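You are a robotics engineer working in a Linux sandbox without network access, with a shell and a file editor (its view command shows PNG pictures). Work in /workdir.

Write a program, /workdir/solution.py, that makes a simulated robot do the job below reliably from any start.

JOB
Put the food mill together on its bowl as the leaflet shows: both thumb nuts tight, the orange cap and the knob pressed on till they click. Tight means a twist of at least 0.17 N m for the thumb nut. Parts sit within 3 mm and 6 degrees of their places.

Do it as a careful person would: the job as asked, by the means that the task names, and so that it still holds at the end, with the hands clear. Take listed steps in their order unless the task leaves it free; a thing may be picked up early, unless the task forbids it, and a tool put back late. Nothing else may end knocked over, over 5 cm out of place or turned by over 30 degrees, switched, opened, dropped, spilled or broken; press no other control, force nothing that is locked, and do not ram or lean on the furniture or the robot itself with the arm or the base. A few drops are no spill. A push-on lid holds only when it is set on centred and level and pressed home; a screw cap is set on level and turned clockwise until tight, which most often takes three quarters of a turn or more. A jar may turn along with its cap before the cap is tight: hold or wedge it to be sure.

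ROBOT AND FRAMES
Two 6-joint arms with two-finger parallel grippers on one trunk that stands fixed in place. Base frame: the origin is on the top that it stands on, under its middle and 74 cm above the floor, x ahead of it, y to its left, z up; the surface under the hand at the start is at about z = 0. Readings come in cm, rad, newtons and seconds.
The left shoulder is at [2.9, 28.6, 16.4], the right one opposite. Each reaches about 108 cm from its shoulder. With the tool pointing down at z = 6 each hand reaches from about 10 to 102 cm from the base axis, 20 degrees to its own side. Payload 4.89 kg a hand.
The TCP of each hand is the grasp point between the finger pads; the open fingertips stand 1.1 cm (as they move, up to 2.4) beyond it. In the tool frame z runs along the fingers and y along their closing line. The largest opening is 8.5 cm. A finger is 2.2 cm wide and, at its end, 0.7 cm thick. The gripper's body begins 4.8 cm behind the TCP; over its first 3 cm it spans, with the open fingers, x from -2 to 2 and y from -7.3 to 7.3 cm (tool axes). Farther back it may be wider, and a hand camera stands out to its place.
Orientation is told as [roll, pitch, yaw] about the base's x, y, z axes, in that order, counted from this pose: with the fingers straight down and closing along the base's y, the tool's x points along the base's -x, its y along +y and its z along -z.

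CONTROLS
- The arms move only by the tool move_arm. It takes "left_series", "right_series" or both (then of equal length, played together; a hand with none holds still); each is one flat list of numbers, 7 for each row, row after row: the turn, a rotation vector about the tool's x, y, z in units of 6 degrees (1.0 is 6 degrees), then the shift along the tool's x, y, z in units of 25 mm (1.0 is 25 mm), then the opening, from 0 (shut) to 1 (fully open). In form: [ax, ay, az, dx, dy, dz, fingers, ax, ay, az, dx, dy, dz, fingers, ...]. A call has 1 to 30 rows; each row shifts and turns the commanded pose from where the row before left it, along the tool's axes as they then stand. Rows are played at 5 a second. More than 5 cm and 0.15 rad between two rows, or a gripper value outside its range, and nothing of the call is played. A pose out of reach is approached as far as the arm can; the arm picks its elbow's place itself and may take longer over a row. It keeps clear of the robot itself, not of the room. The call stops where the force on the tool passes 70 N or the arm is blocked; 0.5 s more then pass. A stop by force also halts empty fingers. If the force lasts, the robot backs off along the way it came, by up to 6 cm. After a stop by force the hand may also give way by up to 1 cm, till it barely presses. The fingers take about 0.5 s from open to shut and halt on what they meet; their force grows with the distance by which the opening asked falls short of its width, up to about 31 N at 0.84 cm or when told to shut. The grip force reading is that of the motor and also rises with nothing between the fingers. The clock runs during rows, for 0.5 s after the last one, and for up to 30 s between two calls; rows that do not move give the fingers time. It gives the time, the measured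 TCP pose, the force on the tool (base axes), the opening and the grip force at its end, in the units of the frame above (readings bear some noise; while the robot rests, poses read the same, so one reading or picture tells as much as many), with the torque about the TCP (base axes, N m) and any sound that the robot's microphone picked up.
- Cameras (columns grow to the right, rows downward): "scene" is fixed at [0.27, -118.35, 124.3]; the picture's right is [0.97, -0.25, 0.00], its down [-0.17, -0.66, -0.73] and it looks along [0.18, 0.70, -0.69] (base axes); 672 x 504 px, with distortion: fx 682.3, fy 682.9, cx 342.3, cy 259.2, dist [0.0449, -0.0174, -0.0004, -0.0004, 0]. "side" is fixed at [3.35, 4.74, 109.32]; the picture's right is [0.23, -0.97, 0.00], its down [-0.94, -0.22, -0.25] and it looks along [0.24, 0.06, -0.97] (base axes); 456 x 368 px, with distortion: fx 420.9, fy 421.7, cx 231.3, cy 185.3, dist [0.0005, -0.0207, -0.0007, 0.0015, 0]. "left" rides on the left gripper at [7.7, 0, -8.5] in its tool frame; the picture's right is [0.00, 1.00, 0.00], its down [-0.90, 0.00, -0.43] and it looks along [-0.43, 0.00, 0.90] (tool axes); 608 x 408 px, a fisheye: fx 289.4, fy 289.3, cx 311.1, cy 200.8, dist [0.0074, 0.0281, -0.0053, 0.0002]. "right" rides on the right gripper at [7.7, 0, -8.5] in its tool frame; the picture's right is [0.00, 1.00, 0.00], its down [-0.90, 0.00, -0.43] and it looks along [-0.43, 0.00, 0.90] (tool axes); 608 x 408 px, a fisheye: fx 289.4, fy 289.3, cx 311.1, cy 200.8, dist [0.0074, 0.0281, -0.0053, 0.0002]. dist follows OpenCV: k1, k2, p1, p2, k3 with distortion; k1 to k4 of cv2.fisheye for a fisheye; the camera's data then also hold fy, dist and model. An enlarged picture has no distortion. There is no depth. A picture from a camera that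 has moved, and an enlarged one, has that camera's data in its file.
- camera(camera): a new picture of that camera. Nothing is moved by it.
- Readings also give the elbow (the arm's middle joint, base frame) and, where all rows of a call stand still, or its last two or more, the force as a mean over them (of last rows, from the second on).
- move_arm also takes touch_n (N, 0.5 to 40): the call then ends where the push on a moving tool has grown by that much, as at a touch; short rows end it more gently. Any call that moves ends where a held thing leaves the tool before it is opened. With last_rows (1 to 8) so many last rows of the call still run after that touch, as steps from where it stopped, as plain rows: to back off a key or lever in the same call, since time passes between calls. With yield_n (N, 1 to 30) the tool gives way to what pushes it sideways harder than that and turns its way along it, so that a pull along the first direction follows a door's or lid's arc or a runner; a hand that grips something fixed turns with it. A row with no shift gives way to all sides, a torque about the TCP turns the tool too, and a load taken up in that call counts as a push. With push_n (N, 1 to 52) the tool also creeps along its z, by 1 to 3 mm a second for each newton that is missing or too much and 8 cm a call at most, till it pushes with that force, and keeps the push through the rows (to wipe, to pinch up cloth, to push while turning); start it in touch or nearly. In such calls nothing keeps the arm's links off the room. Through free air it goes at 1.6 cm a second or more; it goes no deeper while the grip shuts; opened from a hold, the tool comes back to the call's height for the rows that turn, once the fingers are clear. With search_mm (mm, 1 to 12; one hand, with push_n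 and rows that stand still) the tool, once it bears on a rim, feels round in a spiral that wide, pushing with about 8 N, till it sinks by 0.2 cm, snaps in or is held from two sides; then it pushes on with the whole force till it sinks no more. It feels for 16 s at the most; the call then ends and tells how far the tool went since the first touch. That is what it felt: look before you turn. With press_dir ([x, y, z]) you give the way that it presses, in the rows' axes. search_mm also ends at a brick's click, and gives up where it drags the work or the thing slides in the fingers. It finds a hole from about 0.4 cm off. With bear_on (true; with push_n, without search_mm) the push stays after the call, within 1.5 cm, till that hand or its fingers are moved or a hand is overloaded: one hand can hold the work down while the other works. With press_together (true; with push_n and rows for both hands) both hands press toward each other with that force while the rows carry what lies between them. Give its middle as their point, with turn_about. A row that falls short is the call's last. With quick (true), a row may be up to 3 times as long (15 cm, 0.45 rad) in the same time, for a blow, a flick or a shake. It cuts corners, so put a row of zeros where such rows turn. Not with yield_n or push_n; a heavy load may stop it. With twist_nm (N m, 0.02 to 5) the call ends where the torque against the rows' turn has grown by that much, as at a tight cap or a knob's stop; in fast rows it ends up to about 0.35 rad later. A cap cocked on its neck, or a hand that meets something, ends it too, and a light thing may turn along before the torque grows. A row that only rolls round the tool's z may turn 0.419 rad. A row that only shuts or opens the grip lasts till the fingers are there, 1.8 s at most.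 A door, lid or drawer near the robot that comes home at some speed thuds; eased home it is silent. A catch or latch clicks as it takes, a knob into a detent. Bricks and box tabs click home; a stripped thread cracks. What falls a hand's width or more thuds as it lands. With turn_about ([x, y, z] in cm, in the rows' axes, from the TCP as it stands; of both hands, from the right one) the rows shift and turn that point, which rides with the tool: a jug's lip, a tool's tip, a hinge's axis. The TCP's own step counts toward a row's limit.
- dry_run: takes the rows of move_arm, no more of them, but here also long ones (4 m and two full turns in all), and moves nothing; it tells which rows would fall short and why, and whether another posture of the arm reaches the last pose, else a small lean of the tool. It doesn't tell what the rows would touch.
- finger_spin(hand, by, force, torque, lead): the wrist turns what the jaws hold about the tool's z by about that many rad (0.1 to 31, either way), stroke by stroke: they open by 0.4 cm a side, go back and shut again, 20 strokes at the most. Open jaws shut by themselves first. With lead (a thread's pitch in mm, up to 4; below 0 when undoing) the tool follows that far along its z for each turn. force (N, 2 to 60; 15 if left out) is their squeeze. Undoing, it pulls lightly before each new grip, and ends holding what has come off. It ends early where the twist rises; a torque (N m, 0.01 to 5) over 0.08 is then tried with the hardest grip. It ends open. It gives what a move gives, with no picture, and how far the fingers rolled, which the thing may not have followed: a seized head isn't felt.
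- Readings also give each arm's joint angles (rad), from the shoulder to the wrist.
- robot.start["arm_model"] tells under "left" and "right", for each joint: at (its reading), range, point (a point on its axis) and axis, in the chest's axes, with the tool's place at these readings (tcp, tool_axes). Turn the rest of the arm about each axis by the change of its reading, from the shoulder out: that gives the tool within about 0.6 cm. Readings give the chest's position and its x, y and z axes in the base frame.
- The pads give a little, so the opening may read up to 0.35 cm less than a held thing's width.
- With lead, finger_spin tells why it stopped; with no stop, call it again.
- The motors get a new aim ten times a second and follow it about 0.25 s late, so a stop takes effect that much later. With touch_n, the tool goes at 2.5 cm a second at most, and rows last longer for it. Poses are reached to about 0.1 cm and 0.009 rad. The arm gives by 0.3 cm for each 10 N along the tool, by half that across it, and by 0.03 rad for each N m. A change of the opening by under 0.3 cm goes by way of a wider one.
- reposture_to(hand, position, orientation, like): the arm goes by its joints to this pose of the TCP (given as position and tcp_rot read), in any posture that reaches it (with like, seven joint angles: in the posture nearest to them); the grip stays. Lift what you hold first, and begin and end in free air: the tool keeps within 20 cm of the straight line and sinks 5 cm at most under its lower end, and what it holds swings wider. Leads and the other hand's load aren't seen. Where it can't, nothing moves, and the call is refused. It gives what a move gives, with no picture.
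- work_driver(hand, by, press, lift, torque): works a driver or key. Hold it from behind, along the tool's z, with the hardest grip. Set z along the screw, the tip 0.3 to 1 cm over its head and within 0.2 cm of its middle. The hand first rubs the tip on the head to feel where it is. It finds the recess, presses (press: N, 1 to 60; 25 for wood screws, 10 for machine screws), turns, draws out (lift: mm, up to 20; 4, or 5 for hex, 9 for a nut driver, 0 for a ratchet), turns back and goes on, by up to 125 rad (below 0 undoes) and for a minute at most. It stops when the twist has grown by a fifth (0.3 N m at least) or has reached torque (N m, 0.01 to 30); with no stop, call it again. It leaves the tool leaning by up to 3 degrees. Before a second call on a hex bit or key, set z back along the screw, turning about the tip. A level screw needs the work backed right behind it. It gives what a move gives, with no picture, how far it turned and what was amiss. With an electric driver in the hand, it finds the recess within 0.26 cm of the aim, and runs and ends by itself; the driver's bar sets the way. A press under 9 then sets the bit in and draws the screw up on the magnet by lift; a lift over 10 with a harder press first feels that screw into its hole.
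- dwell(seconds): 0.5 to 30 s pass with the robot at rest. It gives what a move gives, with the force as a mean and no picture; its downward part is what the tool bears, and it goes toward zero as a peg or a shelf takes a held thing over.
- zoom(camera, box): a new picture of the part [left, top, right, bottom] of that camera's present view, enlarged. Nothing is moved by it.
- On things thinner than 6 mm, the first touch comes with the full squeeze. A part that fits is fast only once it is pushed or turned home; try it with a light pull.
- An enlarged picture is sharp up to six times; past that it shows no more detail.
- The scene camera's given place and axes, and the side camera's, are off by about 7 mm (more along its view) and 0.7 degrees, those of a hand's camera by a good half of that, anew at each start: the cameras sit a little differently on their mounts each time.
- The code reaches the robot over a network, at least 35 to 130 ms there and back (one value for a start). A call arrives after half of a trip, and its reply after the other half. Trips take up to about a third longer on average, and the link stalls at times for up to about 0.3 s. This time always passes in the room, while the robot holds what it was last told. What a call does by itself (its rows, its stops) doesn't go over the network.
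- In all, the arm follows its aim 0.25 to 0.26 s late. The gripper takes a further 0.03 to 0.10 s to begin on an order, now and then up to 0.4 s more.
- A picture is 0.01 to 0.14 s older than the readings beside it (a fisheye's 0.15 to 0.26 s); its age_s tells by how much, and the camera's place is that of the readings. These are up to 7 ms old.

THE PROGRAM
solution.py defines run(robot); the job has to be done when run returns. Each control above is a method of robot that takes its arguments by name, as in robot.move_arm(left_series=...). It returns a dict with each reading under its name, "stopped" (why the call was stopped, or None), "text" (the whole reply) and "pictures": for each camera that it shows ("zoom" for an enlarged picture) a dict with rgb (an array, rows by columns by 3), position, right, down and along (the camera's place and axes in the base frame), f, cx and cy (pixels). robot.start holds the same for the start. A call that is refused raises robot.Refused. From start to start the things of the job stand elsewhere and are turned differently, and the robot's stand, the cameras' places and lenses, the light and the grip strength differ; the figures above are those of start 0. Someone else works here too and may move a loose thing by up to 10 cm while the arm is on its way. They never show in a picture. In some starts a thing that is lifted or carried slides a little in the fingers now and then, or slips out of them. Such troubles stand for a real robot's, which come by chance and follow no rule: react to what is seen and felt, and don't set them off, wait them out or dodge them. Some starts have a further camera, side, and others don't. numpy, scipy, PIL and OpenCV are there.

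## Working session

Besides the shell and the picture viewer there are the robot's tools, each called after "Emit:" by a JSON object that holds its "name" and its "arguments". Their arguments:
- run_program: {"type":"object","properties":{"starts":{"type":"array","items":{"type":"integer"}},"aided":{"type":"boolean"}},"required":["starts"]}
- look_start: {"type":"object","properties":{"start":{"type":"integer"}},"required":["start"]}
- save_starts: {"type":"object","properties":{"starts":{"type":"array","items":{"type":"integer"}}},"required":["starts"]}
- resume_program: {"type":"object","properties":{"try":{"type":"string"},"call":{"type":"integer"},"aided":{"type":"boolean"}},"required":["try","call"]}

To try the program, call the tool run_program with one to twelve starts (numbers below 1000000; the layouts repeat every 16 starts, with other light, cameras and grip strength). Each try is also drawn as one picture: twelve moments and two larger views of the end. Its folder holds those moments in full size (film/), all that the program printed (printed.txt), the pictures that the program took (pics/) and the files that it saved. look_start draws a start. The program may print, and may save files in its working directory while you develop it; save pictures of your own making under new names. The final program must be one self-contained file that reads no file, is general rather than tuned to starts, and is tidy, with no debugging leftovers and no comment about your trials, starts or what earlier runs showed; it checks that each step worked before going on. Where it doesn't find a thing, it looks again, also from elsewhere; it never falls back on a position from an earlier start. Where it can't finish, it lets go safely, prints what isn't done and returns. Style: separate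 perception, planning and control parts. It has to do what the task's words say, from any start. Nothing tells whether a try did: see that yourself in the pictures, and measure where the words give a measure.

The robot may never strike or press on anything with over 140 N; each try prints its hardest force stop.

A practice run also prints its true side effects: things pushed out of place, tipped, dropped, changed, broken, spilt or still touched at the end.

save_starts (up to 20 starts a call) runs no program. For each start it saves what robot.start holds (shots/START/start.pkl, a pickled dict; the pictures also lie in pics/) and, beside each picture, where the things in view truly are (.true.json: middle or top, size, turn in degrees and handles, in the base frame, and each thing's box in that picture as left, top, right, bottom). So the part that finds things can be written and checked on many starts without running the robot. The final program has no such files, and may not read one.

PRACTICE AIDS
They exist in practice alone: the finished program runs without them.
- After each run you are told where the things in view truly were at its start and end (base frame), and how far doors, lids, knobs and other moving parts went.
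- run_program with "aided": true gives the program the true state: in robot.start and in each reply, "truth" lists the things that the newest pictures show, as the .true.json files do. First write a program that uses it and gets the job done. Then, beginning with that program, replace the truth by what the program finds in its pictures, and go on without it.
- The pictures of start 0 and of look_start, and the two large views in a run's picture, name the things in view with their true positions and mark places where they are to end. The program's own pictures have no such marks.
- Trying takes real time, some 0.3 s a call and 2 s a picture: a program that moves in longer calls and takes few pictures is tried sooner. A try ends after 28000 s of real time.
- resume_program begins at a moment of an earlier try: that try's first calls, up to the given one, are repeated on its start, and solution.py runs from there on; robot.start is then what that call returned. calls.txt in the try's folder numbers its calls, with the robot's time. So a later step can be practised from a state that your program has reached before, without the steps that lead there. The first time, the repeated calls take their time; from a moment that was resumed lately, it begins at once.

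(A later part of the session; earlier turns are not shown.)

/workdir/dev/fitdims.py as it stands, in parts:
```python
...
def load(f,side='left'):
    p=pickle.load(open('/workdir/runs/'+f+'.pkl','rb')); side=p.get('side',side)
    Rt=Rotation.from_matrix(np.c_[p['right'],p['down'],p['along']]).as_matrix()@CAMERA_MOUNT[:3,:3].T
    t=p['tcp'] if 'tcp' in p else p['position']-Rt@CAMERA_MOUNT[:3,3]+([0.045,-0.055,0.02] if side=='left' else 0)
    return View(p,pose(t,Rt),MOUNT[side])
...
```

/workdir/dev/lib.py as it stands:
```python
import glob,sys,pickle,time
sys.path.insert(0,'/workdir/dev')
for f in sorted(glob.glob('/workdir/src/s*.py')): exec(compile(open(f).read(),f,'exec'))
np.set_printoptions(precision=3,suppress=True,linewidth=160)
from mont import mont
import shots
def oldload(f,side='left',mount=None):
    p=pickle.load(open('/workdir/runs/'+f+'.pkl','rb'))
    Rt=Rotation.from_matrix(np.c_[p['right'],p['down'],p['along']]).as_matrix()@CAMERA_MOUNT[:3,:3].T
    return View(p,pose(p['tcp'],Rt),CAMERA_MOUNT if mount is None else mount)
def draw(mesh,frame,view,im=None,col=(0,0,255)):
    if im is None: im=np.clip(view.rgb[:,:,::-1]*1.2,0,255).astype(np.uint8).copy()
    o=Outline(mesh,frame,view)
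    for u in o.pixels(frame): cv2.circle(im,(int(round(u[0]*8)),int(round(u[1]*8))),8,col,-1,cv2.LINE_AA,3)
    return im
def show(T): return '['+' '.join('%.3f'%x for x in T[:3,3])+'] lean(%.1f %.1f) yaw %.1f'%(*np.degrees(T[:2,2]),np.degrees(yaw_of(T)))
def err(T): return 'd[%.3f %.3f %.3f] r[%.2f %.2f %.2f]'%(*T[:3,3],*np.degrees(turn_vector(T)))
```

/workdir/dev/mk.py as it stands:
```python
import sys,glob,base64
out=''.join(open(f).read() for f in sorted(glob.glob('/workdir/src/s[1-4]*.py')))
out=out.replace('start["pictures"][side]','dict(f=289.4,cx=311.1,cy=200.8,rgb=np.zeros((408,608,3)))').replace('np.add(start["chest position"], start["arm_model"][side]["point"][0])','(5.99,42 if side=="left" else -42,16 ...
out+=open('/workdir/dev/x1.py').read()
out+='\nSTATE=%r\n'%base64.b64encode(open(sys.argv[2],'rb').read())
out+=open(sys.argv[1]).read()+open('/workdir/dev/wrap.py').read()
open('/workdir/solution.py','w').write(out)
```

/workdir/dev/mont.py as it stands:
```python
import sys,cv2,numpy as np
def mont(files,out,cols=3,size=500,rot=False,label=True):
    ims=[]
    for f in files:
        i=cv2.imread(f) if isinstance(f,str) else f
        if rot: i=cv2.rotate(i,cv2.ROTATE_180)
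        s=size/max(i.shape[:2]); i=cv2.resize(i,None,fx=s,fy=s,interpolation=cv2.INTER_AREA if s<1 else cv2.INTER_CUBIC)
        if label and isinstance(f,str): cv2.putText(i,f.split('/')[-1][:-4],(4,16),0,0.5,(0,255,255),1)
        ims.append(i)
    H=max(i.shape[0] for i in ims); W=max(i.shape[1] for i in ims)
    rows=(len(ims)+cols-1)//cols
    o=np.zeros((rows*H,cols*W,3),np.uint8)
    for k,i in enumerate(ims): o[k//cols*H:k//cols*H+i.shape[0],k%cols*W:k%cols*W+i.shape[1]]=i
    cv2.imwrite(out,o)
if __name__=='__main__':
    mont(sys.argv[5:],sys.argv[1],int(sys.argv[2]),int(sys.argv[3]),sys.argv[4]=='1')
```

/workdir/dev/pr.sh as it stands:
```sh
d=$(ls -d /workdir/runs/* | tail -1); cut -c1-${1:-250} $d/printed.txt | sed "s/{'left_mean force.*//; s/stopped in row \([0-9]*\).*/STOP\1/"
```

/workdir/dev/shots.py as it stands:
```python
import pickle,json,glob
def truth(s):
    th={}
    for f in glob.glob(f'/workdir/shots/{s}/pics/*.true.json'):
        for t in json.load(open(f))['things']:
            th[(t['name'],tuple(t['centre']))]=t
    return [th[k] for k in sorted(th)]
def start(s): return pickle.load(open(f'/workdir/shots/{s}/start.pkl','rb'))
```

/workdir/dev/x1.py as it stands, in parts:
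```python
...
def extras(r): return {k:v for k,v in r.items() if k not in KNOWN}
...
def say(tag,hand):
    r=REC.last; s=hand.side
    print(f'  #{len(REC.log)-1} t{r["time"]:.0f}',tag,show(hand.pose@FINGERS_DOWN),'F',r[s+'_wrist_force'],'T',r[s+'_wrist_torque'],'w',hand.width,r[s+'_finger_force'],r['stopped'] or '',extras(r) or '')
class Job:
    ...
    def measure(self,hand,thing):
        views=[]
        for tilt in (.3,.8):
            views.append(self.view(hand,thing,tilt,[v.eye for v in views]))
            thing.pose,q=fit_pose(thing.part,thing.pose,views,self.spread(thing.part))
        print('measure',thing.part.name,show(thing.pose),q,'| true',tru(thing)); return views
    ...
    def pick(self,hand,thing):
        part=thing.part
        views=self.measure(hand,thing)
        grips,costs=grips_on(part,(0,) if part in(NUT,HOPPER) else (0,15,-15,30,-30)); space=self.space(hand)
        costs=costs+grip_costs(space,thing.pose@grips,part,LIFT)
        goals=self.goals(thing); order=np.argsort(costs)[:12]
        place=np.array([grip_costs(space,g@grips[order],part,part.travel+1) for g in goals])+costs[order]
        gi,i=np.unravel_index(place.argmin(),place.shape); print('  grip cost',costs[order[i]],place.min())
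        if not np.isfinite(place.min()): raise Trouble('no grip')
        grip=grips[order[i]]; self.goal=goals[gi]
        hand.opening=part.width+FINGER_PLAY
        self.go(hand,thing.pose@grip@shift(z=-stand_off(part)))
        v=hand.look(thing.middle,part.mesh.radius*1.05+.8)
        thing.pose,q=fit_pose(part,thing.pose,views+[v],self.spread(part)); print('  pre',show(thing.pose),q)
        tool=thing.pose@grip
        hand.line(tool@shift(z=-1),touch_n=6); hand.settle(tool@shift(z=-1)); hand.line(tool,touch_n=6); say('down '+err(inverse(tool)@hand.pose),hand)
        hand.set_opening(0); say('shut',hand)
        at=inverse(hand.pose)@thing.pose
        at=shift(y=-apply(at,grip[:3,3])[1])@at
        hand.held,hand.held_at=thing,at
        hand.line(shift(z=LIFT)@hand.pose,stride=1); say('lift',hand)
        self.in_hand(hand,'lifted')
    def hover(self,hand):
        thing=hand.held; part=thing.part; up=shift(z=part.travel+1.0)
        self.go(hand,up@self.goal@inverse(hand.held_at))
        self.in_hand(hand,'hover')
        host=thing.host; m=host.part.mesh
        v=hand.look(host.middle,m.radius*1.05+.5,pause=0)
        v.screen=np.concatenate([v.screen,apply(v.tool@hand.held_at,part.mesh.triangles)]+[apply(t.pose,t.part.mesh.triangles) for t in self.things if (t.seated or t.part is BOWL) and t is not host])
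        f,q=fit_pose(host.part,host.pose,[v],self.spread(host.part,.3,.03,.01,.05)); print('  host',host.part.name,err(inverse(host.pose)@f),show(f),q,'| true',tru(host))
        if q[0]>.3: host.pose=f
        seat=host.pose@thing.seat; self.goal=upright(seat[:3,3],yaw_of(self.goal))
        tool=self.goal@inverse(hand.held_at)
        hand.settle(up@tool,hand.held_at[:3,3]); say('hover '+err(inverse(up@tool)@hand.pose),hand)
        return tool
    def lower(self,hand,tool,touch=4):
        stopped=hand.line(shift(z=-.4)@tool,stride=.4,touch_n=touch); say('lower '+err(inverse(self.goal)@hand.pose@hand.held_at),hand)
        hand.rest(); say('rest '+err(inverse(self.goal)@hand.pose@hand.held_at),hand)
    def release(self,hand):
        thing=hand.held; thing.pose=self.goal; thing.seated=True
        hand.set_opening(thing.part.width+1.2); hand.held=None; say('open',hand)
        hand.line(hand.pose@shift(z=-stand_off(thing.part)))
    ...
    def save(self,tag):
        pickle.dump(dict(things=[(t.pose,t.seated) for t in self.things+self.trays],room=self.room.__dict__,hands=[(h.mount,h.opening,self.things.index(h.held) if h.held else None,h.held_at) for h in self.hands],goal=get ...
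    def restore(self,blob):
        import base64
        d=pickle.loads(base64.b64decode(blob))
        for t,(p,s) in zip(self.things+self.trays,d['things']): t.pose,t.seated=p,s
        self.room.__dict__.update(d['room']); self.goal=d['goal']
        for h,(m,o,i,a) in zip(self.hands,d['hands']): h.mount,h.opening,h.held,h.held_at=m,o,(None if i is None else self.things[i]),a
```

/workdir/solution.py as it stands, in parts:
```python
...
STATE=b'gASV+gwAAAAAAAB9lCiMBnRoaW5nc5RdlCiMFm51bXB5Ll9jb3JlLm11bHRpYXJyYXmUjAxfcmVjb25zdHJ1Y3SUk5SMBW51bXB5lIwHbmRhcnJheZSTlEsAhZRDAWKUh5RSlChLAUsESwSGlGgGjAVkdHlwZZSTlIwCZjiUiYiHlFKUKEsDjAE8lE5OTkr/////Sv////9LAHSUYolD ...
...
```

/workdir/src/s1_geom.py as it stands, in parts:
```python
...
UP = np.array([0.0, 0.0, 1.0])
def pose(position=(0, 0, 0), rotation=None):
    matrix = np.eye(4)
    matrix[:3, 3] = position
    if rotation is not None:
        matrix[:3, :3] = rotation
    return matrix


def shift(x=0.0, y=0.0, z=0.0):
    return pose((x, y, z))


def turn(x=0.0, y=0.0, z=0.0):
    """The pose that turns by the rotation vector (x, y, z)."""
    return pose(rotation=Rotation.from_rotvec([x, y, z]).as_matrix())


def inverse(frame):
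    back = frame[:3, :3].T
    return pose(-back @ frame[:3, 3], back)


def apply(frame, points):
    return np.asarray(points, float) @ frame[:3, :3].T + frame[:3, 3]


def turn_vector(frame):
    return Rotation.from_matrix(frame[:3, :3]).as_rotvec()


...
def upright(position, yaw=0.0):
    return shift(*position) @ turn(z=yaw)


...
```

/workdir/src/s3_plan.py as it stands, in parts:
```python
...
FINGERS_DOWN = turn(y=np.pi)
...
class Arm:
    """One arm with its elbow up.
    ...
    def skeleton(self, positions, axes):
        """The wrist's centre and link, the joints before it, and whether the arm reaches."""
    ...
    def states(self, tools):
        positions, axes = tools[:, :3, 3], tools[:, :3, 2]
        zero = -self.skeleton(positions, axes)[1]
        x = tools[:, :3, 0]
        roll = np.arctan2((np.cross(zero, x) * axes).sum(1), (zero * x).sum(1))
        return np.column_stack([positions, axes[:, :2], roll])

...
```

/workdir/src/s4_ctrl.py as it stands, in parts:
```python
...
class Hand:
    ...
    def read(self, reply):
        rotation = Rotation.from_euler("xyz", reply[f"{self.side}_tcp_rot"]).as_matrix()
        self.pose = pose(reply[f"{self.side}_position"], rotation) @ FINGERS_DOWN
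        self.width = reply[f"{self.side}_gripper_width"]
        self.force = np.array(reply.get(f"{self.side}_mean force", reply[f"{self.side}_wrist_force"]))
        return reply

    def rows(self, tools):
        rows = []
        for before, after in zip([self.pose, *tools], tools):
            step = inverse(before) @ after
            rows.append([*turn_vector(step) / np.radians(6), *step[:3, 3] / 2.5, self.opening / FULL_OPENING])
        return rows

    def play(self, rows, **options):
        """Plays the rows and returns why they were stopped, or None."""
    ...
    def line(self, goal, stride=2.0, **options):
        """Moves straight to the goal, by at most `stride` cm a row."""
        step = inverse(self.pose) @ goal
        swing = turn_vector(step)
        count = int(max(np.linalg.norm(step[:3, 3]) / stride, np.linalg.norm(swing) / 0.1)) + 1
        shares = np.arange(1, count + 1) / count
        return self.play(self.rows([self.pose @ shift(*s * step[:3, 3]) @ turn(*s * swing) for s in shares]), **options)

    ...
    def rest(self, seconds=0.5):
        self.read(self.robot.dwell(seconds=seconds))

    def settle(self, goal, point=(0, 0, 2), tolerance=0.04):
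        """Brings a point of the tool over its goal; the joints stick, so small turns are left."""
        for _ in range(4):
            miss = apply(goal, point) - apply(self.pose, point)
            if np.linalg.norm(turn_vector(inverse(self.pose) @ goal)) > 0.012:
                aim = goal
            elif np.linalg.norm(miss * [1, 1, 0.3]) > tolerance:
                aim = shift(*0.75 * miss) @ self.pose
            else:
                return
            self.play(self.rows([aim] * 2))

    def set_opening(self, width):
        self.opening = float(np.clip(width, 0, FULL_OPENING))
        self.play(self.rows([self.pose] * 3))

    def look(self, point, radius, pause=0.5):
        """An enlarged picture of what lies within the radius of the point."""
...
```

```bash
cd /workdir && sh dev/pr.sh 420
```

```text
  #0 t300 start d[-0.132 0.007 2.233] r[-0.11 -0.04 0.24] [27.66 8.86 16.86] lean(-0.3 -0.1) yaw -0.3 F [-0.9, 0.5, 1.6] T [-0.01, 0.03, 0.01] w 2.39 30.3  
  #1 t318 search d[-0.118 0.235 2.213] r[-0.40 0.08 -0.79] [27.64 8.62 16.84] lean(-0.4 -0.4) yaw -1.3 F [0.5, 1.4, 8.3] T [0.09, 0.0, 0.01] w 2.39 30.7  
ist_torque: [0.09, 0.0, 0.01]
right_gripper_width: 2.39
right_finger_force: 30.7
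right_joint angles: [0.922, 0.188, 0.0, 1.838, 2.037, 1.573, 0.944]
right_elbow: [9.96, -35.35, 57.65]
right joints allow a turn about the tool's z of: [2.094, -3.84]
the right tool went since the first touch: [-0.04, -0.24, -0.01]
chest position: [-0.01, -0.0, 16.41]
chest axes: [[1.0, 0.0, 0.0001], [0.0, 1.0, 0.0], [-0.0001, 0.0, 1.0]]
  in hand after d[-0.020 0.007 0.107] r[-0.08 -0.20 -0.02] [0.941] [27.68 8.64 14.26] lean(-0.4 -0.6) yaw 178.9 | true [27.70 8.60 14.20] lean(0.0 0.0) yaw 179.0
[('sieve disc', [[27.5, 9.0, 6.9]], [-120.0]), ('puree bowl', [[27.5, 8.9, 3.5]], [100.0]), ('mill hopper', [[27.6, 12.3, 9.4]], [179.0]), ('spacer sleeve', [[27.5, 9.0, 10.4]], [59.0])]
  #8 t325 lower d[-0.096 0.072 1.276] r[0.09 0.16 0.26] [27.60 8.80 16.01] lean(-0.3 0.2) yaw -0.3 F [0.8, -0.6, -0.7] T [-0.01, 0.01, -0.04] w 2.39 30.5 STOP5
  #9 t343 search d[-0.310 -0.103 -0.014] r[-0.20 0.28 0.44] [27.81 8.96 14.72] lean(-0.4 -0.1) yaw -0.1 F [-2.5, 2.1, 7.1] T [-0.05, -0.01, -0.04] w 2.39 30.8  
t_torque: [-0.05, -0.01, -0.04]
right_gripper_width: 2.39
right_finger_force: 30.8
right_joint angles: [0.925, 0.223, 0.0, 1.854, 2.082, 1.576, 0.925]
right_elbow: [11.23, -34.06, 57.96]
right joints allow a turn about the tool's z of: [2.094, -3.84]
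the right tool went since the first touch: [0.19, 0.13, -0.1]
chest position: [-0.01, -0.0, 16.41]
chest axes: [[1.0, 0.0, 0.0001], [0.0, 1.0, 0.0], [-0.0001, 0.0, 1.0]]
  in hand after d[0.018 0.000 -0.206] r[0.02 -0.73 -0.18] [0.909] [27.85 8.97 12.34] lean(-1.0 -0.2) yaw -179.7 | true [27.80 9.00 12.20] lean(0.0 0.0) yaw -180.0
[('sieve disc', [[27.7, 9.0, 6.9]], [-119.0]), ('puree bowl', [[27.6, 8.8, 3.5]], [92.0]), ('mill hopper', [[27.7, 12.4, 9.4]], [-180.0]), ('spacer sleeve', [[27.7, 9.0, 10.4]], [61.0])]
  #15 t349 lower d[0.131 -0.173 2.262] r[0.23 -0.08 0.10] [27.42 9.05 16.79] lean(0.7 0.3) yaw -0.6 F [0.9, 0.4, 0.2] T [0.01, -0.03, -0.01] w 2.39 31.7 STOP3
  #16 t366 search d[0.186 -0.359 2.292] r[0.06 0.32 -1.10] [27.35 9.23 16.82] lean(0.3 0.1) yaw -1.8 F [1.3, -0.7, 4.2] T [-0.01, -0.04, -0.04] w 2.39 31.0  
t_wrist_torque: [-0.01, -0.04, -0.04]
right_gripper_width: 2.39
right_finger_force: 31.0
right_joint angles: [0.93, 0.204, 0.0, 1.813, 2.012, 1.567, 0.962]
right_elbow: [10.69, -34.79, 58.13]
right joints allow a turn about the tool's z of: [2.094, -4.014]
the right tool went since the first touch: [-0.07, 0.18, 0.01]
chest position: [-0.01, -0.0, 16.41]
chest axes: [[1.0, 0.0, 0.0], [0.0, 1.0, 0.0], [0.0, 0.0, 1.0]]
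  in hand after d[-0.009 -0.008 0.092] r[0.04 0.68 0.10] [0.878] [27.35 9.23 14.34] lean(0.4 -0.0) yaw 178.5 | true [27.40 9.20 14.30] lean(0.0 0.0) yaw 178.0
[('sieve disc', [[27.8, 9.0, 6.9]], [-119.0]), ('puree bowl', [[27.6, 8.8, 3.5]], [92.0]), ('mill hopper', [[27.7, 12.3, 9.4]], [-179.0]), ('spacer sleeve', [[27.6, 9.1, 10.4]], [61.0])]
  #25 t375 lower d[0.040 0.079 2.150] r[0.09 -0.47 -0.17] [27.50 8.80 16.77] lean(0.4 0.1) yaw -0.8 F [0.8, 0.3, 0.0] T [0.01, -0.03, 0.0] w 2.39 30.6 STOP3
  #26 t392 search d[0.044 0.194 2.170] r[-0.02 -0.36 -1.14] [27.49 8.68 16.79] lean(0.3 -0.0) yaw -1.8 F [0.7, 1.4, 8.5] T [0.09, -0.03, 0.02] w 2.39 30.6  
ist_torque: [0.09, -0.03, 0.02]
right_gripper_width: 2.39
right_finger_force: 30.6
right_joint angles: [0.922, 0.194, 0.0, 1.829, 2.019, 1.567, 0.955]
right_elbow: [10.22, -35.33, 58.07]
right joints allow a turn about the tool's z of: [2.094, -3.84]
the right tool went since the first touch: [0.0, -0.25, 0.01]
chest position: [-0.01, -0.0, 16.41]
chest axes: [[1.0, 0.0, 0.0001], [0.0, 1.0, 0.0], [-0.0001, 0.0, 1.0]]
  in hand after d[0.010 0.002 -0.038] r[-0.05 -0.44 0.01] [0.908] [27.48 8.69 14.35] lean(-0.1 -0.2) yaw 178.4 | true [27.50 8.70 14.30] lean(0.0 0.0) yaw 178.0
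[('sieve disc', [[27.8, 9.0, 6.9]], [-119.0]), ('puree bowl', [[27.6, 8.8, 3.5]], [92.0]), ('mill hopper', [[27.7, 12.3, 9.4]], [-179.0]), ('spacer sleeve', [[27.7, 8.9, 10.4]], [62.0])]
  #33 t399 lower d[-0.200 -0.021 1.448] r[-0.06 0.26 -0.18] [27.73 8.89 16.03] lean(0.1 -0.0) yaw -0.8 F [0.6, -0.8, 0.0] T [-0.01, -0.11, -0.02] w 2.39 31.0 STOP5
calls 34 pics 4 sim 398.7 cpu 1
```

```bash
cd /workdir && cat > dev/y3.py <<'E'
def run(robot):
    job=Job(robot); L,R=job.hands; h=R
    h.line(shift(30,-15,28)@FINGERS_DOWN,stride=4); L.line(shift(32,40,28)@FINGERS_DOWN,stride=4); h.line(shift(28,5,22)@FINGERS_DOWN,stride=3); h.rest()
    def step(d,n=1,**k):
        row=[0,0,0,-d[0]/2.5/n,d[1]/2.5/n,-d[2]/2.5/n,1.]
        h.play([row]*n,**k)
    for i in range(8): step([0,0,-.4])
    h.rest(); h.rest()
    for i in range(6): step([0,0,.4])
    for i in range(4): step([0,0,-.8],2,touch_n=5)
    for sg in (1,-1):
        for i in range(6): step([.05*sg,0,0])
    for sg in (1,-1):
        for i in range(6): step([0,.05*sg,0])
    step([0,0,5],3)
    for i in range(6): step([0,0,-.8],8)
    step([0,0,5],3)
    for i in range(12): step([0,0,-.1])
    for i in range(3): h.rest(2)
E
python3 dev/mk.py dev/y3.py runs/009_start0/state_60_hover.pkl
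```

```text
(no output)
```

Emit:
{"name": "run_program", "arguments": {"starts": [0], "aided": true}}

```text
start 0: the program ran to its end; ended at 77 s after 71 calls; force stops 0; side effects: none; picture: runs/011_start0/film.png
truly, at the start (base frame, cm): puree bowl middle [27.5, 8.9, 3.5], turned 100.0 degrees; mill hopper middle [42.8, 44.4, 4.6], turned 131.0 degrees; sieve disc middle [35.6, 24.8, 1.7], turned -90.0 degrees; mill paddle middle [12.3, -10.9, 4.7], turned 161.0 degrees; spacer sleeve middle [25.8, -35.4, 1.8], turned -9.0 degrees; bridge bar middle [35.0, -18.0, 1.6], turned -90.0 degrees; mill crank middle [42.7, 1.8, 1.2], turned -59.0 degrees; thumb nut middle [50.6, -18.3, 0.8], turned 64.0 degrees; thumb nut middle [44.4, 12.8, 0.8], turned -160.0 degrees; shaft cap middle [30.6, -34.2, 0.8], turned 89.0 degrees; crank knob middle [26.9, -2.2, 1.7], turned 168.0 degrees; crank tray middle [38.0, -18.0, 1.2], turned -90.0 degrees; food mill leaflet middle [62.5, 7.4, 13.3], turned -91.0 degrees; hopper tray middle [39.6, 33.7, 0.6], turned -90.0 degrees
truly, at the end (base frame, cm): puree bowl middle [27.5, 8.9, 3.5], turned 100.0 degrees; mill hopper middle [42.8, 44.4, 4.6], turned 131.0 degrees; sieve disc middle [35.6, 24.8, 1.7], turned -90.0 degrees; mill paddle middle [12.3, -10.9, 4.7], turned 161.0 degrees; spacer sleeve middle [25.8, -35.4, 1.8], turned -9.0 degrees; bridge bar middle [35.0, -18.0, 1.6], turned -90.0 degrees; mill crank middle [42.7, 1.8, 1.2], turned -59.0 degrees; thumb nut middle [50.6, -18.3, 0.8], turned 64.0 degrees; thumb nut middle [44.4, 12.8, 0.8], turned -160.0 degrees; shaft cap middle [30.6, -34.2, 0.8], turned 89.0 degrees; crank knob middle [26.9, -2.2, 1.7], turned 168.0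 degrees; hopper tray middle [39.6, 33.7, 0.6], turned -90.0 degrees; crank tray middle [38.0, -18.0, 1.2], turned -90.0 degrees; food mill leaflet middle [62.5, 7.4, 13.3], turned -91.0 degrees
calls 72 pics 0 sim 76.7 cpu 0
```

```bash
cd /workdir/dev && cat > an1.py <<'E'
from lib import *
log=pickle.load(open(sorted(glob.glob('../runs/*'))[-1]+'/log.pkl','rb'))
def P(r,s): return pose(r[s+'_position'],Rotation.from_euler('xyz',r[s+'_tcp_rot']).as_matrix())@FINGERS_DOWN
s='right'; T=P(log[0][2],s); arm=Arm((5.99,-42,16.41))
def ik(T):
    c,l,w,e,inw,_=arm.skeleton(T[None,:3,3],T[None,:3,2]); c,l,w,e,inw=c[0],l[0],w[0],e[0],inw[0]; ah=np.cross(inw,UP)
    a=lambda v:np.arctan2(v@ah,v[2]); q2=a(e-arm.base); q3=a(w-e)-q2
    return np.array([np.arctan2(ah[1],ah[0]),q2,q3,q2+q3+np.pi/2-a(l),np.arccos(T[:3,2]@inw),arm.states(T[None])[0,5]])
for i,(n,k,r) in enumerate(log[1:],1):
    d=np.zeros(3)
    if n=='move_arm':
        if 'right_series' not in k: continue
        p0=T[:3,3].copy()
        for row in np.reshape(k[s+'_series'],(-1,7)): T=T@shift(*row[3:6]*2.5)@turn(*row[:3]*np.radians(6))
        d=T[:3,3]-p0
    b=P(r,s); q=np.array(r[s+'_joint angles'])[[0,1,3,4,5,6]]
    print(i,n[:5],d.round(2),'err mm',((b[:3,3]-T[:3,3])*10).round(1),'q-cmd',((q-ik(T))*1000).round(0),'q-fk',((q-ik(b))*1000).round(0))
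E
python3 an1.py
```

```text
1 move_ [-14.96   0.28  -1.08] err mm [-0.2 -0.7  1. ] q-cmd [-0. -5. -0.  1.  2. -0.] q-fk [-0. -0. -1. -0. -0. -0.]
3 move_ [-2.01 20.07 -6.09] err mm [0.2 0.6 0.6] q-cmd [ 2.  1. -3. -2.  0.  2.] q-fk [ 1. -0. -1. -1. -2.  1.]
4 dwell [0. 0. 0.] err mm [0.1 0.2 0.6] q-cmd [ 0. -1.  1.  1. -1.  0.] q-fk [ 1.  0.  0. -1.  1.  1.]
5 move_ [-0.   0.  -0.4] err mm [0.3 0.1 1.3] q-cmd [ 0. -2. -2. -1. -1.  0.] q-fk [ 1. -1. -0.  1.  0.  1.]
6 move_ [-0.   0.  -0.4] err mm [ 0.1 -0.9  0.7] q-cmd [-2. -4.  3.  1. -1. -2.] q-fk [ 0. -0.  1.  0.  0.  0.]
7 move_ [-0.   0.  -0.4] err mm [-0.5 -0.5  0.7] q-cmd [ 0. -4.  3.  1. -1.  0.] q-fk [ 1. -0.  0. -0.  1.  1.]
8 move_ [-0.   0.  -0.4] err mm [-0.9 -0.4  1. ] q-cmd [-0. -3.  1. -1. -1. -0.] q-fk [-0.  0. -1. -1.  0. -0.]
9 move_ [-0.   0.  -0.4] err mm [-0.9 -0.2  0.4] q-cmd [-0. -4.  3.  1. -1. -0.] q-fk [-1. -1.  1. -0.  0. -1.]
10 move_ [-0.   0.  -0.4] err mm [-0.8 -0.3 -0. ] q-cmd [-0. -2.  3.  2. -1. -0.] q-fk [-0.  1. -0.  0.  0. -0.]
11 move_ [-0.   0.  -0.4] err mm [-0.7 -0.2  0.6] q-cmd [-0. -3.  3. -0. -1. -0.] q-fk [-0. -0.  1. -1.  0. -0.]
12 move_ [-0.   0.  -0.4] err mm [-0.6 -0.3  0.6] q-cmd [-0. -3.  1.  2. -1. -0.] q-fk [-0. -1. -0.  1.  0. -0.]
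13 dwell [0. 0. 0.] err mm [-0.7 -0.3  0.6] q-cmd [-0. -3.  3.  2. -1. -0.] q-fk [ 0. -0.  1.  0.  1.  0.]
14 dwell [0. 0. 0.] err mm [-0.7 -0.3  0.6] q-cmd [-0. -3.  3.  2. -1. -0.] q-fk [ 0. -0.  1.  0.  1.  0.]
15 move_ [0.  0.  0.4] err mm [-0.7  0.6 -0.6] q-cmd [ 2. -1.  1.  4. -1.  2.] q-fk [ 1. -1. -1.  0.  0.  1.]
16 move_ [0.  0.  0.4] err mm [ 0.3 -0.2 -0.8] q-cmd [-2. -2.  5.  5. -1. -2.] q-fk [-0. -1.  1.  0.  1. -0.]
17 move_ [0.  0.  0.4] err mm [ 0.2 -0.5 -0.7] q-cmd [-2. -2.  5.  4. -1. -2.] q-fk [-0. -1.  1. -1.  1. -0.]
18 move_ [0.  0.  0.4] err mm [-0.3 -0.5 -0.1] q-cmd [-0. -3.  5.  5. -1. -0.] q-fk [ 0. -0.  0. -1. -1.  0.]
19 move_ [0.  0.  0.4] err mm [-0.2 -0.5 -0.1] q-cmd [ 0. -2.  5.  4. -1.  0.] q-fk [1. 1. 1. 1. 1. 1.]
20 move_ [0.  0.  0.4] err mm [-0.3 -0.6  0.1] q-cmd [ 0. -4.  3.  3. -1.  0.] q-fk [ 1. -1.  0.  1.  0.  1.]
21 move_ [-0.   0.  -0.8] err mm [ 0.1  0.3 -0.5] q-cmd [-0. -0.  1.  3. -1. -0.] q-fk [ 0. -1. -1. -1.  0.  0.]
22 move_ [-0.   0.  -0.8] err mm [-0.1 -0.6 -1.8] q-cmd [-0. -1.  6.  7. -1. -0.] q-fk [ 1. -0. -0.  0.  0.  1.]
23 move_ [-0.   0.  -0.8] err mm [-0.8  0.6 -0.2] q-cmd [ 2. -1.  1.  3. -1.  2.] q-fk [ 0. -1.  0.  1.  0.  0.]
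24 move_ [-0.   0.  -0.8] err mm [-0.9  0.1 -0.1] q-cmd [ 2. -3.  2.  3. -1.  2.] q-fk [ 1. -1. -0.  0.  0.  1.]
25 move_ [ 0.05  0.   -0.  ] err mm [-0.3  0.  -0.2] q-cmd [ 1. -1.  3.  3. -1.  1.] q-fk [ 1.  0. -0. -1.  1.  1.]
26 move_ [ 0.05  0.   -0.  ] err mm [-0.9  0.  -0.2] q-cmd [ 1. -2.  3.  3. -1.  1.] q-fk [ 1.  0. -0. -1.  1.  1.]
27 move_ [ 0.05  0.   -0.  ] err mm [-0.4 -0.4  0. ] q-cmd [ 0. -2.  4.  3. -1.  0.] q-fk [ 1.  0.  0. -0.  1.  1.]
28 move_ [ 0.05  0.   -0.  ] err mm [ 0.1 -0.5 -0.1] q-cmd [-1. -3.  2.  3. -1. -1.] q-fk [ 1. -0. -1. -0.  1.  1.]
29 move_ [ 0.05  0.   -0.  ] err mm [-0.5 -0.6  0.9] q-cmd [-0. -5.  2.  0. -1. -0.] q-fk [ 1. -1. -1. -1.  1.  1.]
30 move_ [ 0.05  0.   -0.  ] err mm [-0.4 -0.7  0.3] q-cmd [-1. -4.  3.  2. -1. -1.] q-fk [ 1. -0. -0. -0.  1.  1.]
31 move_ [-0.05  0.    0.  ] err mm [ 0.  -0.6  0.4] q-cmd [-1. -3.  3.  2. -1. -1.] q-fk [ 0. -0.  0. -0.  1.  0.]
32 move_ [-0.05  0.    0.  ] err mm [ 0.5 -0.6  0.4] q-cmd [-2. -3.  2.  2. -1. -2.] q-fk [ 0. -0.  0. -0.  1.  0.]
33 move_ [-0.05  0.    0.  ] err mm [0.7 0.2 0.3] q-cmd [-2. -0.  1.  2. -1. -2.] q-fk [-0. -0.  1.  1.  0. -0.]
34 move_ [-0.05  0.    0.  ] err mm [0.3 0.2 0.4] q-cmd [-1. -2.  0.  2. -1. -1.] q-fk [ 0. -1. -0. -0.  1.  0.]
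35 move_ [-0.05  0.    0.  ] err mm [ 0.4 -0.6  0.4] q-cmd [-3. -3.  3.  2. -1. -1.] q-fk [-1. -0.  0. -0.  1.  1.]
36 move_ [-0.05  0.    0.  ] err mm [ 0.6 -0.5  0.8] q-cmd [-2. -3.  0. -0. -1. -2.] q-fk [-0. -0. -1. -0.  0. -0.]
37 move_ [0.   0.05 0.  ] err mm [ 0.7 -1.1  0.8] q-cmd [-3. -4.  3.  2. -1. -3.] q-fk [1. 0. 1. 1. 1. 1.]
38 move_ [0.   0.05 0.  ] err mm [ 0.8 -0.5  0.6] q-cmd [-1. -3.  1.  0. -1. -1.] q-fk [ 1. -1.  1. -0.  0.  1.]
39 move_ [0.   0.05 0.  ] err mm [0.  0.4 0.7] q-cmd [-0. -2.  1.  0. -1. -0.] q-fk [ 0. -1.  1.  0.  0.  0.]
40 move_ [0.   0.05 0.  ] err mm [ 0.  -0.1  0.8] q-cmd [-1. -3.  2.  0. -1. -1.] q-fk [ 0. -0.  1. -1.  1.  0.]
41 move_ [0.   0.05 0.  ] err mm [-0.9  0.4 -0.4] q-cmd [ 2. -1.  1.  3. -1.  2.] q-fk [ 0. -0. -1.  0.  0.  0.]
42 move_ [0.   0.05 0.  ] err mm [-0.8 -0.2 -0.2] q-cmd [ 1. -2.  4.  4. -1.  1.] q-fk [ 1.  0.  0. -0.  1.  1.]
43 move_ [ 0.   -0.05  0.  ] err mm [-0.8  0.3 -0.3] q-cmd [ 2. -1.  3.  3. -1.  2.] q-fk [ 1.  0.  0. -1.  1.  1.]
44 move_ [ 0.   -0.05  0.  ] err mm [-0.8  0.8 -0.3] q-cmd [ 2.  0.  2.  3. -1.  2.] q-fk [ 1.  0.  0. -1.  1.  1.]
45 move_ [ 0.   -0.05  0.  ] err mm [ 0.3  0.  -0.2] q-cmd [-0. -1.  3.  3. -1. -0.] q-fk [ 1.  0.  1. -0.  1.  1.]
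46 move_ [ 0.   -0.05  0.  ] err mm [ 0.2  0.6 -0.3] q-cmd [ 1.  0.  1.  3. -1.  1.] q-fk [ 1. -0.  1. -1.  1.  1.]
47 move_ [ 0.   -0.05  0.  ] err mm [-0.1  0.3 -0.2] q-cmd [ 1. -2.  1.  3. -1.  1.] q-fk [ 2. -1. -1. -1.  1.  2.]
48 move_ [ 0.   -0.05  0.  ] err mm [-0.2  0.8 -0.2] q-cmd [ 2. -1.  0.  3. -1.  2.] q-fk [ 1. -1. -1. -1.  1.  1.]
49 move_ [0.02 0.   5.  ] err mm [-0.1  0.8 -1.5] q-cmd [ 0.  1.  4.  8. -1.  2.] q-fk [-1.  0. -0. -0. -1.  1.]
50 move_ [-0.   0.  -0.8] err mm [-0.1  0.7  0.5] q-cmd [ 0. -1. -2.  1. -1.  0.] q-fk [ 0. -0. -1. -1.  1. -0.]
51 move_ [-0.   0.  -0.8] err mm [ 0.4 -0.1  0.4] q-cmd [-2. -2. -0.  1. -1.  0.] q-fk [-1. -1. -1.  0.  0.  1.]
52 move_ [-0.   0.  -0.8] err mm [ 0.6 -1.   0. ] q-cmd [-2. -2.  3.  3. -1. -2.] q-fk [1. 1. 0. 1. 0. 1.]
53 move_ [-0.   0.  -0.8] err mm [-1.6  0.6  0.8] q-cmd [ 2. -2.  1.  1. -1.  3.] q-fk [-1.  0.  1.  1.  0.  0.]
54 move_ [-0.   0.  -0.8] err mm [-0.   0.1  1. ] q-cmd [-0. -2. -0.  0. -1. -0.] q-fk [ 0. -1.  0.  1.  0.  0.]
55 move_ [-0.   0.  -0.8] err mm [ 0.8  0.4 -0.6] q-cmd [-0. -1.  0.  3. -1. -0.] q-fk [ 1. -1. -1. -1.  1.  1.]
56 move_ [0.02 0.   5.  ] err mm [-0.1 -0.7 -0.9] q-cmd [-2. -2.  5.  6. -1. -2.] q-fk [-1.  0. -1. -1. -1. -1.]
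57 move_ [-0.   0.  -0.1] err mm [-0.1 -0.6  0. ] q-cmd [-2. -3.  3.  2. -1. -2.] q-fk [-0. -0. -0. -1.  1. -0.]
58 move_ [-0.   0.  -0.1] err mm [-0.1 -0.6 -0.1] q-cmd [-2. -2.  4.  3. -1. -2.] q-fk [-1.  1.  0.  1.  0. -1.]
59 move_ [-0.   0.  -0.1] err mm [-0.1 -0.6  1. ] q-cmd [-2. -2.  2.  0. -1. -2.] q-fk [-0.  1. -0. -0.  1. -0.]
60 move_ [-0.   0.  -0.1] err mm [ 0.2 -0.2  0.3] q-cmd [-2. -2.  2.  1. -1.  0.] q-fk [-1. -1.  1. -0.  0.  1.]
61 move_ [-0.   0.  -0.1] err mm [ 0.4 -0.3  0.2] q-cmd [-2. -1.  1.  2. -1.  0.] q-fk [-0.  0. -0.  1.  0.  2.]
62 move_ [-0.   0.  -0.1] err mm [ 0.2 -0.1 -0.4] q-cmd [-2. -2.  3.  3. -1.  0.] q-fk [-1. -1.  1. -0.  0.  1.]
63 move_ [-0.   0.  -0.1] err mm [ 0.1 -1.2 -0.3] q-cmd [-2. -4.  4.  4. -1. -2.] q-fk [ 1. -1. -1. -0.  1.  1.]
64 move_ [-0.   0.  -0.1] err mm [-0.  -1.2  0.7] q-cmd [-2. -5.  2.  1. -1. -2.] q-fk [ 1. -1. -1. -0.  1.  1.]
65 move_ [-0.   0.  -0.1] err mm [-0.  -0.9 -0.9] q-cmd [-2. -4.  6.  6. -1. -2.] q-fk [ 0. -1.  0.  0.  1.  0.]
66 move_ [-0.   0.  -0.1] err mm [ 0.4  0.1 -0.9] q-cmd [-2. -1.  2.  4. -1.  0.] q-fk [-0. -1. -1. -1.  1.  2.]
67 move_ [-0.   0.  -0.1] err mm [0.4 0.  0.2] q-cmd [-2. -1.  1.  1. -1.  0.] q-fk [-0. -0. -1. -1.  1.  2.]
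68 move_ [-0.   0.  -0.1] err mm [ 0.4 -0.1  0.2] q-cmd [-2. -1.  1.  3. -1.  0.] q-fk [-0.  0. -1.  0.  1.  2.]
69 dwell [0. 0. 0.] err mm [ 0.3 -0.2  0.2] q-cmd [-2. -1.  1.  3. -1.  0.] q-fk [-0.  0. -1.  0.  1.  2.]
70 dwell [0. 0. 0.] err mm [ 0.4 -0.2  0.2] q-cmd [-2. -1.  1.  3. -1.  0.] q-fk [-0.  0. -1.  0.  1.  2.]
71 dwell [0. 0. 0.] err mm [ 0.3 -0.2  0.2] q-cmd [-2. -1.  1.  3. -1.  0.] q-fk [-0.  0. -1.  0.  1.  2.]
```

```bash
cd /workdir/dev && python3 - <<'E'
from lib import *
log=pickle.load(open(sorted(glob.glob('../runs/*'))[-1]+'/log.pkl','rb'))
p=np.array([r['right_position'] for n,k,r in log]); o=np.array([r['right_tcp_rot'] for n,k,r in log])
for i in list(range(22,49))+list(range(56,70)): print(i,p[i],(p[i]-p[i-1]).round(2),'%.3f'%np.linalg.norm(p[i]-p[i-1]),o[i],log[i][2]['right_joint angles'])
E
```

```text
22 [27.97  5.01 19.33] [-0.02 -0.09 -0.93] 0.935 [0.002 0.005 0.   ] [0.871, 0.094, 0.0, 1.874, 1.967, 1.566, 0.871]
23 [27.89  5.13 18.69] [-0.08  0.12 -0.64] 0.656 [0.002 0.005 0.   ] [0.873, 0.101, 0.0, 1.883, 1.984, 1.566, 0.873]
24 [27.88  5.08 17.9 ] [-0.01 -0.05 -0.79] 0.792 [0.002 0.005 0.   ] [0.873, 0.108, 0.0, 1.897, 2.005, 1.566, 0.873]
25 [27.99  5.07 17.89] [ 0.11 -0.01 -0.01] 0.111 [0.003 0.005 0.   ] [0.871, 0.11, 0.0, 1.897, 2.005, 1.566, 0.871]
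26 [27.98  5.07 17.89] [-0.01  0.    0.  ] 0.010 [0.003 0.005 0.   ] [0.871, 0.11, 0.0, 1.897, 2.005, 1.566, 0.871]
27 [28.08  5.03 17.91] [ 0.1  -0.04  0.02] 0.110 [0.003 0.005 0.   ] [0.869, 0.11, 0.0, 1.897, 2.005, 1.566, 0.869]
28 [28.18  5.02 17.9 ] [ 0.1  -0.01 -0.01] 0.101 [0.003 0.005 0.   ] [0.867, 0.11, 0.0, 1.895, 2.005, 1.566, 0.867]
29 [28.17  5.01 18.  ] [-0.01 -0.01  0.1 ] 0.101 [0.003 0.005 0.   ] [0.867, 0.108, 0.0, 1.894, 2.002, 1.566, 0.867]
30 [28.23  5.   17.94] [ 0.06 -0.01 -0.06] 0.085 [0.003 0.005 0.   ] [0.866, 0.11, 0.0, 1.895, 2.004, 1.566, 0.866]
31 [28.22  5.01 17.95] [-0.01  0.01  0.01] 0.017 [0.003 0.005 0.   ] [0.866, 0.11, 0.0, 1.895, 2.004, 1.566, 0.866]
32 [28.22  5.01 17.95] [0. 0. 0.] 0.000 [0.003 0.005 0.   ] [0.866, 0.11, 0.0, 1.895, 2.004, 1.566, 0.866]
33 [28.19  5.09 17.94] [-0.03  0.08 -0.01] 0.086 [0.002 0.005 0.   ] [0.867, 0.112, 0.0, 1.894, 2.004, 1.566, 0.867]
34 [28.1   5.09 17.95] [-0.09  0.    0.01] 0.091 [0.003 0.005 0.   ] [0.869, 0.11, 0.0, 1.894, 2.004, 1.566, 0.869]
35 [28.06  5.01 17.95] [-0.04 -0.08  0.  ] 0.089 [0.003 0.005 0.   ] [0.867, 0.108, 0.0, 1.897, 2.004, 1.566, 0.869]
36 [28.03  5.02 17.99] [-0.03  0.01  0.04] 0.051 [0.002 0.005 0.   ] [0.869, 0.108, 0.0, 1.895, 2.002, 1.566, 0.869]
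37 [28.04  5.01 17.99] [ 0.01 -0.01  0.  ] 0.014 [0.003 0.005 0.   ] [0.869, 0.108, 0.0, 1.897, 2.004, 1.566, 0.869]
38 [28.05  5.12 17.97] [ 0.01  0.11 -0.02] 0.112 [0.002 0.005 0.   ] [0.871, 0.11, 0.0, 1.894, 2.002, 1.566, 0.871]
39 [27.97  5.26 17.98] [-0.08  0.14  0.01] 0.162 [0.002 0.005 0.   ] [0.873, 0.112, 0.0, 1.892, 2.002, 1.566, 0.873]
40 [27.97  5.26 17.99] [0.   0.   0.01] 0.010 [0.003 0.005 0.   ] [0.873, 0.112, 0.0, 1.892, 2.002, 1.566, 0.873]
41 [27.88  5.36 17.87] [-0.09  0.1  -0.12] 0.180 [0.002 0.005 0.   ] [0.876, 0.115, 0.0, 1.89, 2.005, 1.566, 0.876]
42 [27.89  5.35 17.89] [ 0.01 -0.01  0.02] 0.024 [0.003 0.005 0.   ] [0.876, 0.115, 0.0, 1.892, 2.005, 1.566, 0.876]
43 [27.89  5.35 17.88] [ 0.    0.   -0.01] 0.010 [0.003 0.005 0.   ] [0.876, 0.115, 0.0, 1.892, 2.005, 1.566, 0.876]
44 [27.89  5.35 17.88] [0. 0. 0.] 0.000 [0.003 0.005 0.   ] [0.876, 0.115, 0.0, 1.892, 2.005, 1.566, 0.876]
45 [28.    5.22 17.89] [ 0.11 -0.13  0.01] 0.171 [0.003 0.005 0.   ] [0.873, 0.113, 0.0, 1.894, 2.005, 1.566, 0.873]
46 [27.99  5.23 17.88] [-0.01  0.01 -0.01] 0.017 [0.003 0.005 0.   ] [0.873, 0.113, 0.0, 1.894, 2.005, 1.566, 0.873]
47 [27.96  5.15 17.89] [-0.03 -0.08  0.01] 0.086 [0.003 0.005 0.   ] [0.873, 0.11, 0.0, 1.895, 2.005, 1.566, 0.873]
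48 [27.95  5.15 17.89] [-0.01  0.    0.  ] 0.010 [0.003 0.005 0.   ] [0.873, 0.11, 0.0, 1.895, 2.005, 1.566, 0.873]
56 [27.99  5.   23.02] [-0.06 -0.11  4.97] 4.972 [0.003 0.003 0.   ] [0.869, 0.063, 0.0, 1.808, 1.871, 1.566, 0.869]
57 [27.99  5.01 23.01] [ 0.    0.01 -0.01] 0.014 [0.003 0.005 0.   ] [0.869, 0.063, 0.0, 1.808, 1.869, 1.566, 0.869]
58 [27.98  5.01 22.9 ] [-0.01  0.   -0.11] 0.110 [0.002 0.005 0.   ] [0.869, 0.065, 0.0, 1.81, 1.873, 1.566, 0.869]
59 [27.98  5.01 22.91] [0.   0.   0.01] 0.010 [0.003 0.005 0.   ] [0.869, 0.065, 0.0, 1.81, 1.873, 1.566, 0.869]
60 [28.01  5.05 22.74] [ 0.03  0.04 -0.17] 0.177 [0.002 0.005 0.   ] [0.869, 0.066, 0.0, 1.812, 1.876, 1.566, 0.871]
61 [28.03  5.04 22.63] [ 0.02 -0.01 -0.11] 0.112 [0.002 0.005 0.   ] [0.869, 0.068, 0.0, 1.813, 1.88, 1.566, 0.871]
62 [28.01  5.06 22.47] [-0.02  0.02 -0.16] 0.162 [0.002 0.005 0.   ] [0.869, 0.068, 0.0, 1.817, 1.883, 1.566, 0.871]
63 [28.    4.95 22.38] [-0.01 -0.11 -0.09] 0.142 [0.003 0.005 0.   ] [0.869, 0.066, 0.0, 1.82, 1.887, 1.566, 0.869]
64 [27.99  4.95 22.38] [-0.01  0.    0.  ] 0.010 [0.003 0.005 0.   ] [0.869, 0.066, 0.0, 1.82, 1.887, 1.566, 0.869]
65 [27.99  4.98 22.12] [ 0.    0.03 -0.26] 0.262 [0.003 0.005 0.   ] [0.869, 0.068, 0.0, 1.826, 1.894, 1.566, 0.869]
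66 [28.03  5.08 22.02] [ 0.04  0.1  -0.1 ] 0.147 [0.003 0.005 0.   ] [0.869, 0.072, 0.0, 1.824, 1.895, 1.566, 0.871]
67 [28.03  5.07 22.03] [ 0.   -0.01  0.01] 0.014 [0.003 0.005 0.   ] [0.869, 0.072, 0.0, 1.824, 1.895, 1.566, 0.871]
68 [28.03  5.06 21.93] [ 0.   -0.01 -0.1 ] 0.100 [0.003 0.005 0.   ] [0.869, 0.073, 0.0, 1.826, 1.899, 1.566, 0.871]
69 [28.02  5.05 21.93] [-0.01 -0.01  0.  ] 0.014 [0.003 0.005 0.   ] [0.869, 0.073, 0.0, 1.826, 1.899, 1.566, 0.871]
```

```bash
cd /workdir && sed -n '206,210p' runs/010_start0/calls.txt | cut -c1-150; python3 - <<'E'
s=open('src/s4_ctrl.py').read()
i=s.index('    def settle('); j=s.index('    def set_opening')
s=s[:i]+'''    def creep_to(self, goal, point=(0, 0, 2), steps=3):
        """Closes in on the goal along the tool's z so that a point of the tool is lined up.

        Every move ends a little off at random, so the sideways misses are averaged over the steps.
        """
        if np.linalg.norm(turn_vector(inverse(self.pose) @ goal)) > 0.008:
            self.play(self.rows([pose(self.pose[:3, 3], goal[:3, :3])] * 2))
        for step in range(steps):
            miss = apply(goal, point) - apply(self.pose, point)
            gain = np.array([1 / (step + 1), 1 / (step + 1), 1 / (steps - step)])
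            self.play(self.rows([shift(*gain * miss) @ self.pose] * 2))

'''+s[j:]
open('src/s4_ctrl.py','w').write(s)
s=open('dev/x1.py').read()
s=s.replace("hand.line(tool@shift(z=-1),touch_n=6); hand.settle(tool@shift(z=-1)); hand.line(tool,touch_n=6);","hand.line(tool@shift(z=-1),touch_n=6); hand.line(tool,touch_n=6);")
s=s.replace("hand.settle(up@tool,hand.held_at[:3,3]);","hand.creep_to(shift(z=-.8)@up@tool,hand.held_at[:3,3]);").replace("part.travel+1.0","part.travel+1.4")
s=s.replace("hand.line(shift(z=-.4)@tool,stride=.4,touch_n=touch)","hand.line(shift(z=tool[2,3]-.4-hand.pose[2,3])@hand.pose,stride=.4,touch_n=touch)")
s=s.replace("extras(r) or '')","{k:v for k,v in extras(r).items() if 'mean' not in k and 'stopped' not in k} or '')").replace("r['stopped'] or ''","(r['stopped'] or '')[:70]")
s+='''def truths(*names): print('    ',[(n,[t['centre']+[t['yaw'],t['tilt']] for t in REC.truth[n]]) for n in names if n in REC.truth])
'''
open('dev/x1.py','w').write(s)
E
cat > dev/y4.py <<'E'
def run(robot):
    job=Job(robot); job.restore(STATE); L,R=job.hands; T=job.things
    job.release(R); job.measure(R,T[5]); job.measure(R,T[1]); T[0].pose=upright([27.6,8.8,0])
    job.pick(R,T[7]); tool=job.hover(R); job.save('hover'); job.lower(R,tool,3); job.save('on')
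    v=R.look(job.goal[:3,3],2.5); truths('thumb nut','mill hopper','puree bowl')
    for by in (3.1,6,10):
        R.read(robot.finger_spin(hand='right',by=by,force=15,lead=1.5)); say('spin',R); print(REC.last['text'][:400].replace('\n',' | '))
        v=R.look(job.goal[:3,3],2.5); truths('thumb nut','mill hopper','puree bowl')
E
python3 dev/mk.py dev/y4.py runs/009_start0/state_60_hover.pkl
```

```text
206 323.1 s move_arm
207 324.8 s move_arm
208 342.8 s move_arm
209 343.9 s dwell
210 344.9 s dwell
```

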